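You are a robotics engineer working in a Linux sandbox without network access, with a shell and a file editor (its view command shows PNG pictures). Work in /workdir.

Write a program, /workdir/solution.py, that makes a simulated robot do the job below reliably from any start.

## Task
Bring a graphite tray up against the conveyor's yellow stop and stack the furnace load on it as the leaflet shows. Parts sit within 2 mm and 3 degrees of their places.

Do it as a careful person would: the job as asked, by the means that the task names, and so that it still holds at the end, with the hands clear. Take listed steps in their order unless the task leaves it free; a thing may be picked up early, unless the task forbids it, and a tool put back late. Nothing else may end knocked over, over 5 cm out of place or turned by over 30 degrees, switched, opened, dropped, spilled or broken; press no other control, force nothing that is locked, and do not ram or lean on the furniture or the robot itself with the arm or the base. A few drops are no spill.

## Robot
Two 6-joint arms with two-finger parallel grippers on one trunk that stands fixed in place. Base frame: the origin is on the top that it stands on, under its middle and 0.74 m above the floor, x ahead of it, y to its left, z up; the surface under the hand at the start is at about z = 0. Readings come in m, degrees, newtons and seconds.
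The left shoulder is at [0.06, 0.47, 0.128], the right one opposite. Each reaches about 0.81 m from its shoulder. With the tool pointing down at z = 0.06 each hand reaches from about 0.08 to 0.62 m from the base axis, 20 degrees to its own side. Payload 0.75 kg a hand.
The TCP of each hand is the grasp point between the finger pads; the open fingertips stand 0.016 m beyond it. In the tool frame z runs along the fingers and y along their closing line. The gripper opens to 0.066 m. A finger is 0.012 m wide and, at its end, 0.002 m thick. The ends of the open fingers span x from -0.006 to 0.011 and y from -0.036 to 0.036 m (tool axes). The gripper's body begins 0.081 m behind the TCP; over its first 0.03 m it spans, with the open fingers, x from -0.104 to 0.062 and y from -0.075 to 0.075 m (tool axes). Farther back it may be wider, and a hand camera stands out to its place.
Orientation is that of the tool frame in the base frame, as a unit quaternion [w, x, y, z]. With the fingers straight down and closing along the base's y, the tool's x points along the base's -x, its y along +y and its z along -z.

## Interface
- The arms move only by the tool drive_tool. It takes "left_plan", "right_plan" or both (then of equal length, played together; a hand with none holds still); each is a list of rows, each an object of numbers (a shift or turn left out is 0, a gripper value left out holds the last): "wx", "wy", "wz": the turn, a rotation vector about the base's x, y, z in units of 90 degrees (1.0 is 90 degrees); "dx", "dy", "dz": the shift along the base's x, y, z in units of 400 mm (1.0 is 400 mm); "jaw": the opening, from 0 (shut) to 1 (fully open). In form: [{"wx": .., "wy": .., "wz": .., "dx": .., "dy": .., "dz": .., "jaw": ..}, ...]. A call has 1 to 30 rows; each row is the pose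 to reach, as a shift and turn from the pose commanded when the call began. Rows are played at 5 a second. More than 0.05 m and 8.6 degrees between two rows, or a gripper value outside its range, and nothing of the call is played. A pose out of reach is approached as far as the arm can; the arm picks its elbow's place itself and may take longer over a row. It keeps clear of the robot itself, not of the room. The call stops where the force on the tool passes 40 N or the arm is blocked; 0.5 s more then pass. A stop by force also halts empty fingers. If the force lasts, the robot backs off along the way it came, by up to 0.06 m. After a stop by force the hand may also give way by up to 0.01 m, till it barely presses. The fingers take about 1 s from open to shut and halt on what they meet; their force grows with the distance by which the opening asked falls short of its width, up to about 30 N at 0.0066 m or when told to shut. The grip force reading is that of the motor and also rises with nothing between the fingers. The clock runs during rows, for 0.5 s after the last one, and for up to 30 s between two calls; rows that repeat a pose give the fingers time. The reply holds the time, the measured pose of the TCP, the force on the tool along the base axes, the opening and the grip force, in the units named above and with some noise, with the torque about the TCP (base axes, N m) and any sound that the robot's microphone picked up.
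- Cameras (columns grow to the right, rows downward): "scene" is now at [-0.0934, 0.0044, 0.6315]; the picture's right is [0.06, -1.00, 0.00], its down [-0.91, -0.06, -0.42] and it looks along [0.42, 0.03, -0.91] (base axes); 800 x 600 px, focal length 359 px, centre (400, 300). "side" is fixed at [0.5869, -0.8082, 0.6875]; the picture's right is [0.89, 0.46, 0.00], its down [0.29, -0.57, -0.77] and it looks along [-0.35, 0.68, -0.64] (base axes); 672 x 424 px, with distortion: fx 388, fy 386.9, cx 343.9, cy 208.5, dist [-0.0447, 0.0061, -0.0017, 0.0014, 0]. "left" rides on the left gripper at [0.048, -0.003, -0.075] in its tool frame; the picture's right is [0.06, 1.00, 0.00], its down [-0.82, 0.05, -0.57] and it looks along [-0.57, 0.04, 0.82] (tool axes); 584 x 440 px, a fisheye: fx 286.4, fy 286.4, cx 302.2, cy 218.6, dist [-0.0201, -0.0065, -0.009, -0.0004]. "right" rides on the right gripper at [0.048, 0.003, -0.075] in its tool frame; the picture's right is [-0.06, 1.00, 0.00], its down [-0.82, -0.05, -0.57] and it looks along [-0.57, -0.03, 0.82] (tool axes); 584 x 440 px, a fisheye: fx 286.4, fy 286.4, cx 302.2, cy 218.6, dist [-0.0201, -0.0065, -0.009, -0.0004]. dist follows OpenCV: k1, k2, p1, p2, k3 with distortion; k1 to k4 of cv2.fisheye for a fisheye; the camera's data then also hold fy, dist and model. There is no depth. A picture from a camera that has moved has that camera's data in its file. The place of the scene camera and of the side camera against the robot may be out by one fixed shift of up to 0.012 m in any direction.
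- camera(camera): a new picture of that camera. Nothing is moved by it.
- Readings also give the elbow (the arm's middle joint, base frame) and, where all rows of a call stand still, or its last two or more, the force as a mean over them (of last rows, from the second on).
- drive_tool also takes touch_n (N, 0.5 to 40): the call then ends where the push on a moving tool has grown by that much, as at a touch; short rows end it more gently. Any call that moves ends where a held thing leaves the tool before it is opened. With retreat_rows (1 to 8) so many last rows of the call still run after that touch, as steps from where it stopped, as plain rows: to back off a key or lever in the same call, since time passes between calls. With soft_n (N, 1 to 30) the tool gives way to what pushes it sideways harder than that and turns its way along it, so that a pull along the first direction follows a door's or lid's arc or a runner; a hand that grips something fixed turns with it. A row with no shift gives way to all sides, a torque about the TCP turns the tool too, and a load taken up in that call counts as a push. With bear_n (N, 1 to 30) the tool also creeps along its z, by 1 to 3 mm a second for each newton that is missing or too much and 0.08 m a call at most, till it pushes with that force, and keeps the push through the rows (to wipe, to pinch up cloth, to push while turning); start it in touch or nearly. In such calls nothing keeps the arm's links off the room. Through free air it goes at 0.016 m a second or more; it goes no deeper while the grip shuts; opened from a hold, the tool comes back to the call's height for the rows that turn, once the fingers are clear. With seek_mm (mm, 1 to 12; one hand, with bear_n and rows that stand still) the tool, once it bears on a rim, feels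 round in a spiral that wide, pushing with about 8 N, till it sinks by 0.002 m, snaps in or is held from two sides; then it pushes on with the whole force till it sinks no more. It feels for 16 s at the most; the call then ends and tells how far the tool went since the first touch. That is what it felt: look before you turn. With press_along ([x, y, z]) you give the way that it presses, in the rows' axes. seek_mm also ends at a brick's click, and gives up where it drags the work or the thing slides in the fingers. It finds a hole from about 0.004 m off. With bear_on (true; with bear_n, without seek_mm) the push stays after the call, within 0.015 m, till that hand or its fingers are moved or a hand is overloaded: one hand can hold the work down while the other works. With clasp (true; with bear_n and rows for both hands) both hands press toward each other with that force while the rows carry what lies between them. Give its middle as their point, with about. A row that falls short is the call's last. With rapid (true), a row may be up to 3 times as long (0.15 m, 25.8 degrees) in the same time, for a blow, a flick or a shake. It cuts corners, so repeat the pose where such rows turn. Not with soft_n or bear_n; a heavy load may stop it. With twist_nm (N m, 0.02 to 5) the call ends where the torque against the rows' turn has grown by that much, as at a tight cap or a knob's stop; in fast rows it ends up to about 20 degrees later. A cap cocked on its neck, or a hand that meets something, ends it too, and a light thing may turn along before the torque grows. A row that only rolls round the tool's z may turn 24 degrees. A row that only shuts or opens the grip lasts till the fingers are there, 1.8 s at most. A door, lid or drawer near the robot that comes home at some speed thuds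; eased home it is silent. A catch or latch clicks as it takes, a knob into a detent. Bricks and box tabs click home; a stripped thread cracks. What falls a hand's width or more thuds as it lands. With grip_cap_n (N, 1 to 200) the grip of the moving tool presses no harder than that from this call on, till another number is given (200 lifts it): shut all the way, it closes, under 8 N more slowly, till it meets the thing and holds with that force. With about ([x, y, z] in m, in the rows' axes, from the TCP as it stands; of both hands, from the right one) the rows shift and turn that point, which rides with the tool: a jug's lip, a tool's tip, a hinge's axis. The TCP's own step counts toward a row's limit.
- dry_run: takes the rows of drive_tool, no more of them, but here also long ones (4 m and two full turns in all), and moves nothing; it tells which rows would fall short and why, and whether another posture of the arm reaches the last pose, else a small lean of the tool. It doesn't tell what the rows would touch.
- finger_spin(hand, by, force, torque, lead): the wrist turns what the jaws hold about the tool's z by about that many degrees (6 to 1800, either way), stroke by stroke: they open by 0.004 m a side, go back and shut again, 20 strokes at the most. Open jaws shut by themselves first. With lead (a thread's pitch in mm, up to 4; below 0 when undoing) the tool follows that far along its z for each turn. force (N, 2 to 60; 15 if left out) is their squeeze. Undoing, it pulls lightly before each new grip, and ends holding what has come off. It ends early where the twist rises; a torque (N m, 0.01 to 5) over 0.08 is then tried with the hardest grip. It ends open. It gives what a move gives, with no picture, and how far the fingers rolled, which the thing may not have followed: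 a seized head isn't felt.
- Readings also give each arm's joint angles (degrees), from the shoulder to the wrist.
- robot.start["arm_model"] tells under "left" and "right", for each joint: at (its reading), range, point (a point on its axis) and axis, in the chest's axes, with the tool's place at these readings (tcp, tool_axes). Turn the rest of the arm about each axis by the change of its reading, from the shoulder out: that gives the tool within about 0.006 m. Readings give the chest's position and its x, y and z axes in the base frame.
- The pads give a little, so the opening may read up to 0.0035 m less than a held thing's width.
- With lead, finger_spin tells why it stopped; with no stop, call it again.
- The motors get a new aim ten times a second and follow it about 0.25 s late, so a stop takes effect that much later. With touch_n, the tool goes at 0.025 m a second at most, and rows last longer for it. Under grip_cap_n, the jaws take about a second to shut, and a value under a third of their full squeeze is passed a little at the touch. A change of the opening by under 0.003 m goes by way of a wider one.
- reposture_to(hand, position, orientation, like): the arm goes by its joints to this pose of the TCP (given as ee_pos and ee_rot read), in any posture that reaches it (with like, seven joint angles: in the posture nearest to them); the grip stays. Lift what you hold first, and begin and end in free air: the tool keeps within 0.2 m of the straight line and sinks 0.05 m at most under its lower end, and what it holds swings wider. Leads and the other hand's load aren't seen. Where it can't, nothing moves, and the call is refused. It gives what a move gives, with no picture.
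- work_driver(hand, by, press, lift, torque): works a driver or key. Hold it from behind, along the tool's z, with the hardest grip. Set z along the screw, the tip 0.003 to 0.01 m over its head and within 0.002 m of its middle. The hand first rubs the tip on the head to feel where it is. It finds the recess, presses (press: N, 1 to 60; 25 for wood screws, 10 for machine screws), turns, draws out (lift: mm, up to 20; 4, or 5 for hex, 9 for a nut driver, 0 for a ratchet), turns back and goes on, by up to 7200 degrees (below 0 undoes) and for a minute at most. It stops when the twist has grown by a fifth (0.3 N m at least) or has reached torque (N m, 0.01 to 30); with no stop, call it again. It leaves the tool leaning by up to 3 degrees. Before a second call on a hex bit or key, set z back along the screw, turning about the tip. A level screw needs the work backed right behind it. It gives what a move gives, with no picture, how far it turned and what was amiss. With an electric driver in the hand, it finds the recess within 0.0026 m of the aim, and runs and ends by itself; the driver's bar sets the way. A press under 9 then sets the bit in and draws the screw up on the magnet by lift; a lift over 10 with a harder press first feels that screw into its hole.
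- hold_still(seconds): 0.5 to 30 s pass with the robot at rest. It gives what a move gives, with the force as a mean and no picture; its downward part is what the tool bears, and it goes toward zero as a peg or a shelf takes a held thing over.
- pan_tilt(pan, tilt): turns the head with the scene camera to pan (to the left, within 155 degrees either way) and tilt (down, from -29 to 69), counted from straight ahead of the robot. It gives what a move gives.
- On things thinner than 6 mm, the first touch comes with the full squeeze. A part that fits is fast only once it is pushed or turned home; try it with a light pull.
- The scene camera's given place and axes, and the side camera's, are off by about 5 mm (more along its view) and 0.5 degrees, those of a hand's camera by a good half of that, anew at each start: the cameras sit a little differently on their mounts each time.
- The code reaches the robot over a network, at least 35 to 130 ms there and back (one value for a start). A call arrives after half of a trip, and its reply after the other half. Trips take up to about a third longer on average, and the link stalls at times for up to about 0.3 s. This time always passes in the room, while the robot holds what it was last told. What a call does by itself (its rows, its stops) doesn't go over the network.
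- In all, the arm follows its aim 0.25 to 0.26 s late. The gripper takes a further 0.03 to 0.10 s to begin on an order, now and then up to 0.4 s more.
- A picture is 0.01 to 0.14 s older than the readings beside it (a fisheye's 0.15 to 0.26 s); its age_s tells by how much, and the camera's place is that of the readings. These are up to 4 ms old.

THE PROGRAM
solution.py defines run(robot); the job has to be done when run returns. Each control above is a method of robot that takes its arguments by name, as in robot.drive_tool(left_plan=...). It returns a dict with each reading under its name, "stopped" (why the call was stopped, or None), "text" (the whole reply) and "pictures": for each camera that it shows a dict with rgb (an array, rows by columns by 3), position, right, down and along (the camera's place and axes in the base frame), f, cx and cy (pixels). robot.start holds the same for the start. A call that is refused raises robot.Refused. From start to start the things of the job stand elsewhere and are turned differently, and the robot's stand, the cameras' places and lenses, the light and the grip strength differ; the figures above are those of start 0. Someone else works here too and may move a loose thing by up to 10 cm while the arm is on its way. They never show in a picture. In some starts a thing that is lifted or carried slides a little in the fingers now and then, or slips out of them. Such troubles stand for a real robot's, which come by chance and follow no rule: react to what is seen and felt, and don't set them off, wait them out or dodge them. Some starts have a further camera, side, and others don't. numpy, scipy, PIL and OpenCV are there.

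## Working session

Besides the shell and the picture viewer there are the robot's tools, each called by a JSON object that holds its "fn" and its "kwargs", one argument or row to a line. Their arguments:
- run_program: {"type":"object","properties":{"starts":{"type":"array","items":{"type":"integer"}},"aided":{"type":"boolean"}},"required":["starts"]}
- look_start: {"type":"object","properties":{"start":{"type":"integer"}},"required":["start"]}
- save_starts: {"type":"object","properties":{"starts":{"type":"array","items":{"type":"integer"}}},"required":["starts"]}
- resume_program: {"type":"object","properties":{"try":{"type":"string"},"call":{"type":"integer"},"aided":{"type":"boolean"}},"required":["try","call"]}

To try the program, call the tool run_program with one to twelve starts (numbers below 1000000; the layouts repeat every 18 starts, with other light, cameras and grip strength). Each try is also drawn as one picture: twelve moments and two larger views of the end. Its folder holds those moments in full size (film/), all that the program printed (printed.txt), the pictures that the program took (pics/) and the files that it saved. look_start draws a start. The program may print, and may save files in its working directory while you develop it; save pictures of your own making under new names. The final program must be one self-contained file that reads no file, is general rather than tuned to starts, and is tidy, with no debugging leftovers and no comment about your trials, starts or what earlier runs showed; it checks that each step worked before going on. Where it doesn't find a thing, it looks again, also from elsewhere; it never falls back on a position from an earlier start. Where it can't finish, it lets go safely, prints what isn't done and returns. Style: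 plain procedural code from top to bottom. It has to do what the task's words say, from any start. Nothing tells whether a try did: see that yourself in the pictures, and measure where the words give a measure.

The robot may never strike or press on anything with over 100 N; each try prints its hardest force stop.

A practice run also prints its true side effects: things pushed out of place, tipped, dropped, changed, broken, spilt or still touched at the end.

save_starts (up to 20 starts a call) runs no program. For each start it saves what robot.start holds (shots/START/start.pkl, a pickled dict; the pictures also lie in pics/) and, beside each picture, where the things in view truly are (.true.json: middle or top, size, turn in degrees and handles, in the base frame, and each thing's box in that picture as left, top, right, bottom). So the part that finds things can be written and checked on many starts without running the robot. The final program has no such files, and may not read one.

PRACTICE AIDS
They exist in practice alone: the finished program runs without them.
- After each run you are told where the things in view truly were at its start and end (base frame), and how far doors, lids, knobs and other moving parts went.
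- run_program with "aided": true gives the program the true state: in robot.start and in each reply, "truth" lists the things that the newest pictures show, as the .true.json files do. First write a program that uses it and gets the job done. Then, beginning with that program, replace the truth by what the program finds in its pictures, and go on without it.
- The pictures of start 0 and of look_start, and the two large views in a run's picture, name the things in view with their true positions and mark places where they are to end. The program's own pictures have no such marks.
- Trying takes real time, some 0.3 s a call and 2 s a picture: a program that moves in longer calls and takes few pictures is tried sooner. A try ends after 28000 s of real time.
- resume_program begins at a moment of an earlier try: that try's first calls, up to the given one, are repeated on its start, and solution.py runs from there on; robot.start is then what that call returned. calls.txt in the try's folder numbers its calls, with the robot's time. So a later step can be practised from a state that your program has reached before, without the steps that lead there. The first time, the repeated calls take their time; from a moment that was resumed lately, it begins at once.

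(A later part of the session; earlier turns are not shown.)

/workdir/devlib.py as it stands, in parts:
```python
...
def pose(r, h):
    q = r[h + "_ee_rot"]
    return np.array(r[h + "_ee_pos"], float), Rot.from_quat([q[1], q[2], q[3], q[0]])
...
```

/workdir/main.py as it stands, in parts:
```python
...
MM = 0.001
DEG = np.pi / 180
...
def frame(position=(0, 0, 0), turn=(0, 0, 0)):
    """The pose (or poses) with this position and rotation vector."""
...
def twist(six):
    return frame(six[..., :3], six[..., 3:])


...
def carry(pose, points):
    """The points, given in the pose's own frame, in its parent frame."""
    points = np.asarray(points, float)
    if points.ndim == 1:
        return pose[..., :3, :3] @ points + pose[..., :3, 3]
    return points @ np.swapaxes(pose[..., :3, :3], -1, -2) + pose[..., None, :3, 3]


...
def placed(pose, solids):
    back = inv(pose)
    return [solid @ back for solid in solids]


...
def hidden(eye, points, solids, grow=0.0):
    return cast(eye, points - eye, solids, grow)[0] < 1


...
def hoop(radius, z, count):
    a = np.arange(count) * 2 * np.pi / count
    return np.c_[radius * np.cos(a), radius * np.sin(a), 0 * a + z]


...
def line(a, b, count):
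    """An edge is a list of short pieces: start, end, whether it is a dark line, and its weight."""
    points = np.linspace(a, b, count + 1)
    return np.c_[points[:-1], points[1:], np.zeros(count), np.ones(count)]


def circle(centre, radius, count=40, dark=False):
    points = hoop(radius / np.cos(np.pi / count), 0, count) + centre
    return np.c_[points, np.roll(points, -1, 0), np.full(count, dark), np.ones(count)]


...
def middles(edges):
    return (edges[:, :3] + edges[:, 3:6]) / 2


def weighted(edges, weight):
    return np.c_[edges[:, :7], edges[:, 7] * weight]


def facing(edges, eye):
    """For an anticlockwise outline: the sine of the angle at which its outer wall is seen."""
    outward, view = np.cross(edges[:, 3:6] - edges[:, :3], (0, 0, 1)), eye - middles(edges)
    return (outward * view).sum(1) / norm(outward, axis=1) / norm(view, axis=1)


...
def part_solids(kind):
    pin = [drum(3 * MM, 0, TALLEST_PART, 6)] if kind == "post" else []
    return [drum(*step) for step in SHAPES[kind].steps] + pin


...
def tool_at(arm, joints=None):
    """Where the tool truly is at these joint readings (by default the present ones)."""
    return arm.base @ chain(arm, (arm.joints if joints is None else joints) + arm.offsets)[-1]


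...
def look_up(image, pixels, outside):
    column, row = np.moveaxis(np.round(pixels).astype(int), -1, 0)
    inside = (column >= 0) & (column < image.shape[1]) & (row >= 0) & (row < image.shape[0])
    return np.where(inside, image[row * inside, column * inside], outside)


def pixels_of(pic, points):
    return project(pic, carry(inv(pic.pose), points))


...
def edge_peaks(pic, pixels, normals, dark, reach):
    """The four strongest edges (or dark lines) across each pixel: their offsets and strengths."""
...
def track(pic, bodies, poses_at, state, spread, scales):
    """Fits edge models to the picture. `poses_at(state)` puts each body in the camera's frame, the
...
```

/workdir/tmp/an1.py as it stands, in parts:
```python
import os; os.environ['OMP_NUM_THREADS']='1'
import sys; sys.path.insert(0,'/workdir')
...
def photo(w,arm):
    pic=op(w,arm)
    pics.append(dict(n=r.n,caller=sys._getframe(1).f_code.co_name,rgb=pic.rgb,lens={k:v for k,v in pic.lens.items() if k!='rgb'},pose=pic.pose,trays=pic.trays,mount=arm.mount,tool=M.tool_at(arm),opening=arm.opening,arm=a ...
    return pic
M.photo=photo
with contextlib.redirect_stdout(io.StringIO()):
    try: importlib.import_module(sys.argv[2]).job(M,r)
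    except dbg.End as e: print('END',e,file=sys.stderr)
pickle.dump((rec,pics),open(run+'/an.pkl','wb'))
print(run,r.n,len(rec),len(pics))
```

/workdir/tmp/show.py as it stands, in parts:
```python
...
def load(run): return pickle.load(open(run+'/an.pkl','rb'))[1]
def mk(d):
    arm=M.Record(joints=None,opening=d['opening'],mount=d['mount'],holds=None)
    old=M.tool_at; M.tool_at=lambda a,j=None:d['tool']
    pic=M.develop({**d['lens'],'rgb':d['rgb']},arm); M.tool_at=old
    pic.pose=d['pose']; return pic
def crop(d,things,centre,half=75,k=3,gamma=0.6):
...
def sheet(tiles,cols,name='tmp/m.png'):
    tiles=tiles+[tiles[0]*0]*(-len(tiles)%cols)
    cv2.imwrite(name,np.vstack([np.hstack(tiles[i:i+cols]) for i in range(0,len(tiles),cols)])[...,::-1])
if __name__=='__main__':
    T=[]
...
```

View /workdir/tmp/m.png

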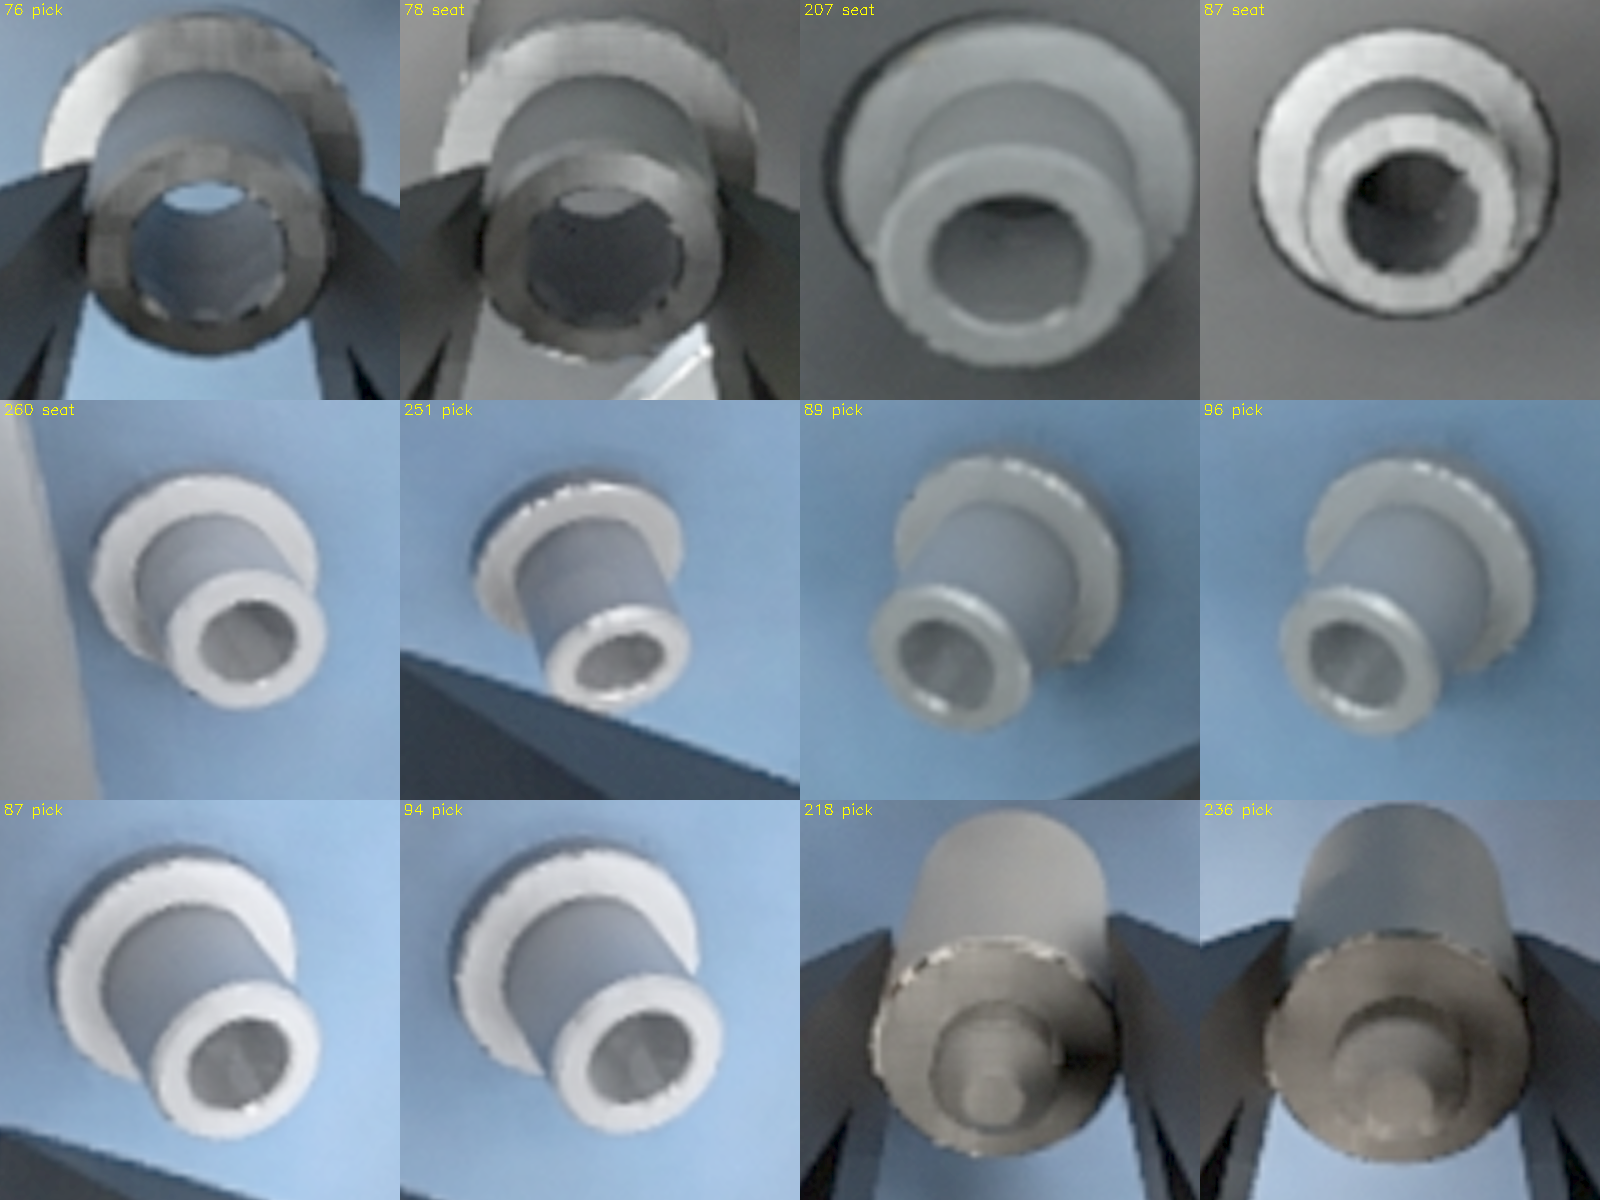

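```bash
cd /workdir; python - <<'E'
s=open('tmp/an1.py').read()
s=s.replace("M.photo=photo\n","""M.photo=photo
G={}
oc=M.close_on
def close_on(w,arm,t,width):
    oc(w,arm,t,width); G['tool']=M.tool_at(arm); G['grip']=arm.grip.copy()
M.close_on=close_on
""").replace("conveyor=w.conveyor,","conveyor=w.conveyor,grasp=dict(G),")
open('tmp/an1.py','w').write(s)
E
(for s in 0 2; do python tmp/an1.py runs/008_start$s exp2; done & for s in 3 5; do python tmp/an1.py runs/008_start$s exp2; done; wait)
cat > tmp/fitp.py <<'E'
import os; os.environ['OMP_NUM_THREADS']='1'
from show import *
from main import MM,DEG,carry,inv,norm,frame
np.set_printoptions(suppress=True,precision=2,linewidth=200)
# rims: radius, z, side (0 all, 1 near only, -1 far only)
MODELS={'ring':dict(rims=[(15,.8,0),(15,13.2,0),(14.2,14,1),(9,13.3,0),(9.7,14,-1),(9,.7,0)],prof=[(15,.8),(15,13.2)],bore=9,walls=[(0,1)]),
 'bush':dict(rims=[(15,.7,0),(15,2.5,0),(10,3,0),(10,21.3,0),(9.3,22,1),(6,21.4,0),(6,.6,0)],prof=[(15,.7),(15,2.5),(10,3),(10,21.3)],bore=6,walls=[(2,3)]),
 'post':dict(rims=[(10,.7,0),(10,31.5,0),(9.4,32,1),(5,32,0),(5,36,-1),(2.2,40,0)],prof=[(10,.7),(10,31.5),(5,32),(5,36),(2.2,40)],bore=0,walls=[(0,1),(3,4)])}
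def edges_of(m,rims,eye):
    E=[];own=[]
    for i,(r,z,side) in enumerate(rims):
        e=M.circle((0,0,z*MM),r*MM,int(m['rims'][i][0]*3)); f=M.facing(e,eye)
        if side: e=M.weighted(e,side*f>0.15)
        E.append(e)
    for a,b in m['walls']:
        for s in (-1,1):
            r=(rims[a][0]+rims[b][0])/2*MM
            an=np.arctan2(eye[1],eye[0])+s*np.arccos(min(1,r/norm(eye[:2])))
            E.append(M.line((r*np.cos(an),r*np.sin(an),rims[a][1]*MM),(r*np.cos(an),r*np.sin(an),rims[b][1]*MM),int((m['rims'][b][1]-m['rims'][a][1])/2)))
    return np.vstack(E),np.repeat(np.arange(len(E)),[len(e) for e in E])
def visible(m,e,eye):
    p=M.middles(e); d=eye-p; d/=norm(d,axis=1,keepdims=True)
    q=(p[:,None]+d[:,None]*np.arange(1,45)[:,None]*MM)/MM; r=np.hypot(q[...,0],q[...,1])
    pr=np.array(m['prof'],float)
    return ~((r<np.interp(q[...,2],pr[:,1],pr[:,0],0,0)-0.25)&(r>m['bore']+.25*bool(m['bore'])-1e-9)).any(1)
def observations(kind,runs):
    O=[]
    for run in runs:
        for d in load(run):
            pic=None
            c=[(p,'seated' if pl else 'table') for k,p,pl in d['parts'] if k==kind and norm(p[:3,3]-d['pose'][:3,3])<0.19]
            if d['holds'] and d['holds'][0]==kind and d['caller']=='pick': c.append((d['holds'][1],'hand'))
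            for p,how in c:
                pic=pic or mk(d)
                if how=='hand':
                    T=d['tool']@inv(d['grasp']['tool']); p0=inv(T)@p
                else: T=np.eye(4); p0=p
                if how=='seated':
                    t=[t for t in (d['truth'] if isinstance(d['truth'],list) else d['truth']['things']) if kind in t['name'] and np.hypot(*(np.array(t['centre'][:2])-p[:2,3]))<0.005]
                    if not t or t[0]['tilt']>1 or not d['trays']: continue
                z=0 if how!='seated' else 0.050
                eye=carry(inv(T),d['pose'][:3,3]); v=p0[:3,3]-eye
                pos=eye+v*(z-eye[2])/v[2] if how!='seated' else np.r_[p0[:2,3],z]
                if M.look_up(pic.classes,M.pixels_of(pic,carry(T,pos+(0,0,.01))),4)==4 and how!='hand': continue
                O.append(dict(pic=pic,pose=T@frame(pos),how=how,n=d['n'],run=run,d=d))
    return O
def fit(m,rims,o,sig,scales=([3,2,1.3],[1.3,.9])):
    pic=o['pic']; back=inv(pic.pose); st=np.zeros(5)
    pa=lambda s:[back@o['pose']@M.twist(np.r_[s,0])]
    for sc in scales:
        here=pic.pose@pa(st)[0]; eye=carry(inv(here),pic.pose[:3,3])
        e,own=edges_of(m,rims,eye)
        keep=visible(m,e,eye)&(e[:,7]>0)&(M.look_up(pic.classes,M.pixels_of(pic,carry(here,M.middles(e))),4)!=4)
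        st,info,ma,sh=M.track(pic,[e[keep]],pa,st,np.diag(np.square(sig)),sc)
    return st,here,keep,ma[0]/(sh[0]+1e-9),eye,info
if __name__=='__main__':
  runs=sys.argv[2:]
  kind=sys.argv[1]; m=MODELS[kind]; rims=np.array(m['rims'],float)
  O=observations(kind,runs); print(kind,len(O),{h:sum(o['how']==h for o in O) for h in ('table','hand','seated')})
  O=[o for i,o in enumerate(O) if o['how']=='hand' or i%max(1,len(O)//90)==0]
  for it in range(6):
    n=2*len(rims); H=np.eye(n)/1.0**2; g=-(rims[:,:2]-np.array(m['rims'])[:,:2]).ravel()/1.0**2; stat=np.zeros((len(rims)+4,2))
    for o in O:
        sig=[2*MM,2*MM,.2*MM]+[(1.5 if o['how']=='hand' else .1)*DEG]*2
        st,_,keep,ma,eye,_=fit(m,rims,o,sig)
        if ma<0.55 or keep.sum()<40: continue
        pic=o['pic']
        def px(x,which=M.middles):
            rr=rims.copy(); rr[:,:2]+=x[:n].reshape(-1,2)
            return M.pixels_of(pic,carry(o['pose']@M.twist(np.r_[st+x[n:]*sig,0]),which(edges_of(m,rr,eye)[0][keep])))
        z=np.zeros(n+5); p=px(z); run=px(z,lambda e:e[:,3:6])-px(z,lambda e:e[:,:3]); L=norm(run,axis=1); N=run[:,::-1]*(1,-1)/L[:,None]
        off,sg=M.edge_peaks(pic,p,N,np.zeros(len(p),bool),3)
        v=sg*np.exp(-.5*(off/1.0)**2); tot=v.sum(1); res=(v*off).sum(1)/(tot+1e-9); wt=tot/(tot+.15)*np.minimum(1,L/3)/.6**2
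        J=np.stack([((px(1e-3*e)-p)*N).sum(1)/1e-3 for e in np.eye(n+5)],1)
        A=J.T@(J*wt[:,None]); b=J.T@(wt*res); A[n:,n:]+=np.eye(5); b[n:]-=st/sig
        K=A[:n,n:]@inv(A[n:,n:]); H+=A[:n,:n]-K@A[n:,:n]; g+=b[:n]-K@b[n:]
        own=edges_of(m,rims,eye)[1][keep]; np.add.at(stat,own,np.c_[v.max(1),np.ones(len(v))])
    rims[:,:2]+=1.5*np.linalg.solve(H,g).reshape(-1,2)
  print(np.c_[rims,np.sqrt(np.diag(inv(H))).reshape(-1,2),stat[:len(rims),0]/(stat[:len(rims),1]+1e-9),stat[:len(rims),1]])
  for name,rr in (('start',np.array(m['rims'],float)),('fitted',rims)):
    for how in ('table','hand','seated'):
        R=np.array([np.r_[f[0][2]/MM,f[0][3:]/DEG,f[3]] for f in (fit(m,rr,o,[3*MM,3*MM,3*MM,3*DEG,3*DEG],([3,2,1.3],[1.3,.9],[1.3,.9])) for o in O if o['how']==how) if f[3]>.5 and f[2].sum()>40])
        if len(R): print(name,how,len(R),'z,lean,match mean',R.mean(0),'sd',R.std(0))
E
R="runs/008_start0 runs/008_start2 runs/008_start3 runs/008_start5"; (python tmp/fitp.py ring $R > tmp/o1.txt 2>&1 & python tmp/fitp.py post $R > tmp/o2.txt 2>&1;  python tmp/fitp.py bush $R >> tmp/o2.txt 2>&1; wait); cat tmp/o1.txt tmp/o2.txt
```

```text
runs/008_start0 161 85 40
runs/008_start3 311 162 72
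runs/008_start2 297 155 65
runs/008_start5 271 137 65
ring 92 {'table': 35, 'hand': 22, 'seated': 35}
[[  14.65    2.81    0.      0.02    0.16    0.58 1530.  ]
 [  14.54   14.55    0.      0.02    0.14    0.87 3243.  ]
 [  14.46   14.27    1.      0.03    0.15    0.88  960.  ]
 [   8.94   14.98    0.      0.01    0.14    0.89 2247.  ]
 [   9.16   14.5    -1.      0.03    0.14    0.89 1066.  ]
 [   9.03    1.81    0.      0.03    0.17    0.65 1019.  ]]
start table 32 z,lean,match mean [-2.49  0.96 -0.74  0.71] sd [2.45 2.75 1.95 0.06]
start hand 22 z,lean,match mean [-0.85 -0.34  0.37  0.73] sd [1.   0.49 0.38 0.06]
start seated 35 z,lean,match mean [-2.33  1.42  0.01  0.73] sd [1.27 1.51 1.61 0.04]
fitted table 33 z,lean,match mean [-0.51  0.27 -0.41  0.82] sd [2.05 2.26 2.6  0.07]
fitted hand 22 z,lean,match mean [-0.17 -0.32  0.34  0.78] sd [0.79 0.86 0.44 0.07]
fitted seated 35 z,lean,match mean [-0.18  1.31  0.36  0.84] sd [1.08 2.61 1.17 0.04]
post 48 {'table': 31, 'hand': 13, 'seated': 4}
[[   9.93    0.66    0.      0.03    0.25    0.84  676.  ]
 [   9.95   32.88    0.      0.02    0.18    0.91 1016.  ]
 [   9.89   32.68    1.      0.04    0.2     0.88  362.  ]
 [   4.92   33.5     0.      0.02    0.19    0.84  352.  ]
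 [   4.84   37.68   -1.      0.04    0.18    0.73  247.  ]
 [   2.24   40.03    0.      0.02    0.17    0.68  246.  ]]
start table 30 z,lean,match mean [ 1.19 -0.28  0.35  0.8 ] sd [1.06 0.45 0.64 0.03]
start hand 13 z,lean,match mean [ 1.49 -0.09  0.7   0.75] sd [0.59 0.56 0.54 0.05]
start seated 4 z,lean,match mean [2.22 0.08 0.35 0.81] sd [0.74 0.25 0.11 0.03]
fitted table 30 z,lean,match mean [-0.15  0.    0.    0.87] sd [0.87 0.4  0.49 0.03]
fitted hand 13 z,lean,match mean [ 0.06 -0.04  0.05  0.82] sd [0.54 0.4  0.53 0.04]
fitted seated 4 z,lean,match mean [1.06 0.56 0.1  0.84] sd [0.76 0.64 0.14 0.04]
bush 19 {'table': 16, 'hand': 1, 'seated': 2}
[[ 14.98   3.4    0.     0.04   0.33   0.58 565.  ]
 [ 14.75   5.33   0.     0.04   0.33   0.87 573.  ]
 [ 10.08   6.34   0.     0.04   0.33   0.85 281.  ]
 [  9.6   22.1    0.     0.03   0.28   0.82 480.  ]
 [  9.34  21.45   1.     0.07   0.31   0.88 167.  ]
 [  6.01  22.39   0.     0.03   0.28   0.87 305.  ]
 [  5.98   0.53   0.     0.16   0.51   0.58  47.  ]]
start table 16 z,lean,match mean [-2.7   0.64 -2.01  0.75] sd [2.53 2.47 3.4  0.09]
start hand 1 z,lean,match mean [ 2.46  1.36 -0.46  0.72] sd [0. 0. 0. 0.]
start seated 2 z,lean,match mean [ 0.18  1.25 -1.39  0.79] sd [0.73 0.87 0.78 0.02]
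fitted table 16 z,lean,match mean [-0.77  0.33 -0.76  0.79] sd [1.54 0.65 1.05 0.07]
fitted hand 1 z,lean,match mean [3.21 2.4  0.78 0.66] sd [0. 0. 0. 0.]
fitted seated 2 z,lean,match mean [ 0.12  0.94 -0.69  0.86] sd [1.18 0.39 0.74 0.02]
```

```bash
cd /workdir; cat > tmp/s3.py <<'E'
from fitp import *
T=[]
runs=[f'runs/008_start{s}' for s in (0,2,3,5)]
for kind in ('ring','bush'):
    c=[]
    for run in runs:
      for d in load(run):
        pic=None
        for k,p,pl in d['parts']:
            v=p[:3,3]-d['pose'][:3,3]
            if k==kind and not pl and norm(v)<0.2:
                pic=pic or mk(d)
                if all(M.look_up(pic.classes,M.pixels_of(pic,p[:3,3]+h),4)!=4 for h in M.hoop(.012,.01,4)): c.append((-v[2]/norm(v)+2*norm(v),d['n'],d,p))
    for s,_,d,p in sorted(c,key=lambda t:t[:2])[:6]:
        v=p[:3,3]-d['pose'][:3,3]; print(kind,d['n'],np.degrees(np.arccos(-v[2]/norm(v))).round(),norm(v).round(3))
        T.append(crop(d,[],M.carry(p,(0,0,0.01)),40,5))
sheet(T,4)
E
python tmp/s3.py
```

```text
ring 67 42.0 0.15
ring 67 42.0 0.15
ring 88 41.0 0.155
ring 75 40.0 0.154
ring 148 43.0 0.198
ring 87 33.0 0.151
bush 72 54.0 0.2
bush 89 41.0 0.176
bush 96 41.0 0.178
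bush 87 38.0 0.171
bush 94 38.0 0.172
bush 151 39.0 0.185
```

View /workdir/tmp/m.png

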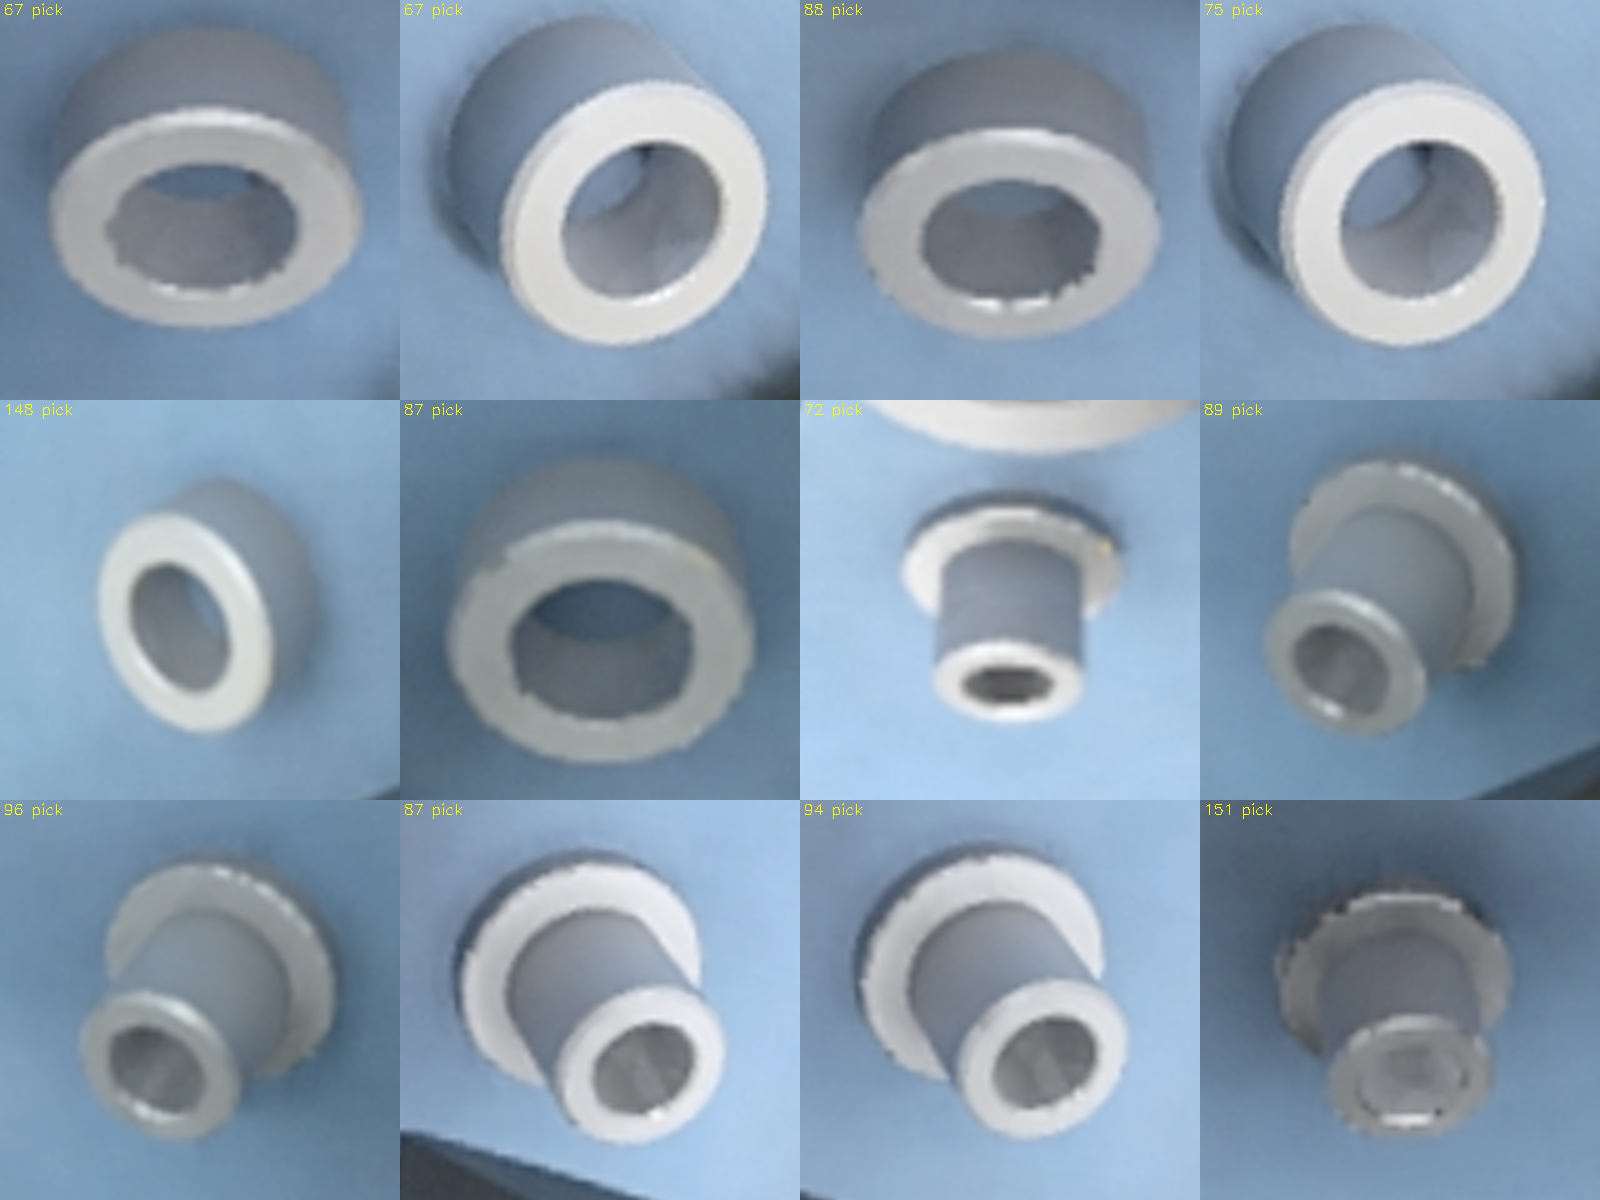

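```bash
cd /workdir; cat > tmp/fitq.py <<'E'
from fitp import *
MODELS.update({'ring':dict(rims=[(14.7,2,0),(14.55,13.8,0),(9,14,0),(9,1.2,0)],prof=[(14.7,2),(14.55,13.8)],bore=9,walls=[(0,1)]),
 'bush':dict(rims=[(15,2.5,0),(14.75,4.8,0),(10,5.5,0),(9.6,21.6,0),(6,22,0)],prof=[(15,2.5),(14.75,4.8),(10,5.5),(9.6,21.6)],bore=6,walls=[(2,3)]),
 'post':dict(rims=[(9.93,.6,0),(9.95,32.8,0),(4.92,33.3,0),(4.85,37.5,-1),(2.2,40,0)],prof=[(10,.6),(10,32.8),(4.9,33),(4.9,37.5),(2.2,40)],bore=0,walls=[(0,1),(2,3)])})
def groups(kind,runs):
    G=[]
    for run in runs:
        g=[]
        for d in load(run):
            pic=None
            for k,p,pl in d['parts']:
                if k!=kind or norm(p[:3,3]-d['pose'][:3,3])>0.24 or (pl and not d['trays']): continue
                pic=pic or mk(d)
                if any(M.look_up(pic.classes,M.pixels_of(pic,p[:3,3]+h),4)==4 for h in M.hoop(.01,.01,3)): continue
                if d['holds'] and M.hidden(pic.pose[:3,3],p[None,:3,3],M.placed(d['holds'][1],M.part_solids(d['holds'][0])),.012)[0]: continue
                if pl:
                    t=[t for t in (d['truth'] if isinstance(d['truth'],list) else d['truth']['things']) if kind in t['name'] and np.hypot(*(np.array(t['centre'][:2])-p[:2,3]))<0.007]
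                    if t and t[0]['tilt']>1: continue
                    if not t and kind!='post': continue
                v=p[:3,3]-d['pose'][:3,3]
                pos=d['pose'][:3,3]+v*(0-d['pose'][2,3])/v[2] if not pl else np.r_[p[:2,3],0.05]
                o=dict(pic=pic,pose=frame(pos),how='seated' if pl else 'table')
                for gg in g:
                    if norm(gg[0]['pose'][:3,3]-pos)<0.006: gg.append(o); break
                else: g.append([o])
        G+=[gg[::max(1,len(gg)//5)] for gg in g if len(gg)>1]
    return G
if __name__=='__main__':
  kind=sys.argv[1]; m=MODELS[kind]; rims=np.array(m['rims'],float); G=groups(kind,sys.argv[2:]); print(kind,len(G),sum(map(len,G)))
  for it in range(5):
    n=2*len(rims); H=np.eye(n)/2.0**2; g=-(rims[:,:2]-np.array(m['rims'])[:,:2]).ravel()/2.0**2; stat=np.zeros((len(rims)+4,2)); sc=[]
    for gg in G:
        Hg=np.zeros((n+2,n+2)); bg=np.zeros(n+2); Hg[n:,n:]=np.eye(2)/25; ref=None; pp=[]
        for o in gg:
            st,here,keep,ma,eye,_=fit(m,rims,o,[2*MM,2*MM,.01*MM,.01*DEG,.01*DEG])
            if ma<0.6 or keep.sum()<40: continue
            ref=here[:2,3] if ref is None else ref; pic=o['pic']
            if norm(here[:2,3]-ref)>3*MM: continue
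            pp.append(here[:2,3])
            def px(x,which=M.middles):
                rr=rims.copy(); rr[:,:2]+=x[:n].reshape(-1,2)
                return M.pixels_of(pic,carry(frame(MM*(np.r_[x[n:n+2],0]+x[n+2:]))@here,which(edges_of(m,rr,eye)[0][keep])))
            z=np.zeros(n+5); p=px(z); run=px(z,lambda e:e[:,3:6])-px(z,lambda e:e[:,:3]); L=norm(run,axis=1); N=run[:,::-1]*(1,-1)/L[:,None]
            off,sg=M.edge_peaks(pic,p,N,np.zeros(len(p),bool),3)
            v=sg*np.exp(-.5*(off/1.0)**2); tot=v.sum(1); res=(v*off).sum(1)/(tot+1e-9); wt=tot/(tot+.15)*np.minimum(1,L/3)/.6**2
            J=np.stack([((px(1e-3*e)-p)*N).sum(1)/1e-3 for e in np.eye(n+5)],1)
            res=res+J[:,n:n+2]@(here[:2,3]-ref)/MM
            A=J.T@(J*wt[:,None]); b=J.T@(wt*res); A[n+2:,n+2:]+=np.eye(3)/.35**2
            k=n+2; K=A[:k,k:]@inv(A[k:,k:]); Hg+=A[:k,:k]-K@A[k:,:k]; bg+=b[:k]-K@b[k:]
            own=edges_of(m,rims,eye)[1][keep]; np.add.at(stat,own,np.c_[v.max(1),np.ones(len(v))])
        if len(pp)>1: sc+=list((np.array(pp)-np.mean(pp,0))/MM*np.sqrt(len(pp)/(len(pp)-1)))
        K=Hg[:n,n:]@inv(Hg[n:,n:]); H+=Hg[:n,:n]-K@Hg[n:,:n]; g+=bg[:n]-K@bg[n:]
    rims[:,:2]+=1.2*np.linalg.solve(H,g).reshape(-1,2)
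  print(np.c_[rims,np.sqrt(np.diag(inv(H))).reshape(-1,2),stat[:len(rims),0]/(stat[:len(rims),1]+1e-9),stat[:len(rims),1]]); print('scatter',np.std(sc,0),len(sc))
E
R="runs/008_start0 runs/008_start2 runs/008_start3 runs/008_start5"; (python tmp/fitq.py ring $R > tmp/o1.txt 2>&1 & python tmp/fitq.py post $R > tmp/o2.txt 2>&1;  python tmp/fitq.py bush $R >> tmp/o2.txt 2>&1; wait); cat tmp/o1.txt tmp/o2.txt
```

```text
ring 19 63
[[  14.83    1.24    0.      0.02    0.13    0.58 1343.  ]
 [  14.75   12.84    0.      0.02    0.12    0.87 1926.  ]
 [   9.02   13.49    0.      0.01    0.12    0.91 1635.  ]
 [   9.46   -0.68    0.      0.04    0.15    0.63  478.  ]]
scatter [0.52 0.61] 60
post 11 36
[[  9.86   0.1    0.     0.03   0.2    0.75 462.  ]
 [  9.96  32.57   0.     0.02   0.16   0.93 840.  ]
 [  4.88  33.18   0.     0.03   0.17   0.88 250.  ]
 [  4.85  37.74  -1.     0.05   0.18   0.71 161.  ]
 [  2.38  39.74   0.     0.03   0.16   0.59 180.  ]]
scatter [0.6  0.37] 31
Traceback (most recent call last):
  File "/workdir/tmp/fitq.py", line 29, in <module>
    kind=sys.argv[1]; m=MODELS[kind]; rims=np.array(m['rims'],float); G=groups(kind,sys.argv[2:]); print(kind,len(G),sum(map(len,G)))
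                                                                        ~~~~~~^^^^^^^^^^^^^^^^^^^
  File "/workdir/tmp/fitq.py", line 15, in groups
    if d['holds'] and M.hidden(pic.pose[:3,3],p[None,:3,3],M.placed(d['holds'][1],M.part_solids(d['holds'][0])),.012)[0]: continue
                                                                                  ~~~~~~~~~~~~~^^^^^^^^^^^^^^^
  File "/workdir/main.py", line 264, in part_solids
    return [drum(*step) for step in SHAPES[kind].steps] + pin
                                    ~~~~~~^^^^^^
KeyError: 'tray'
```

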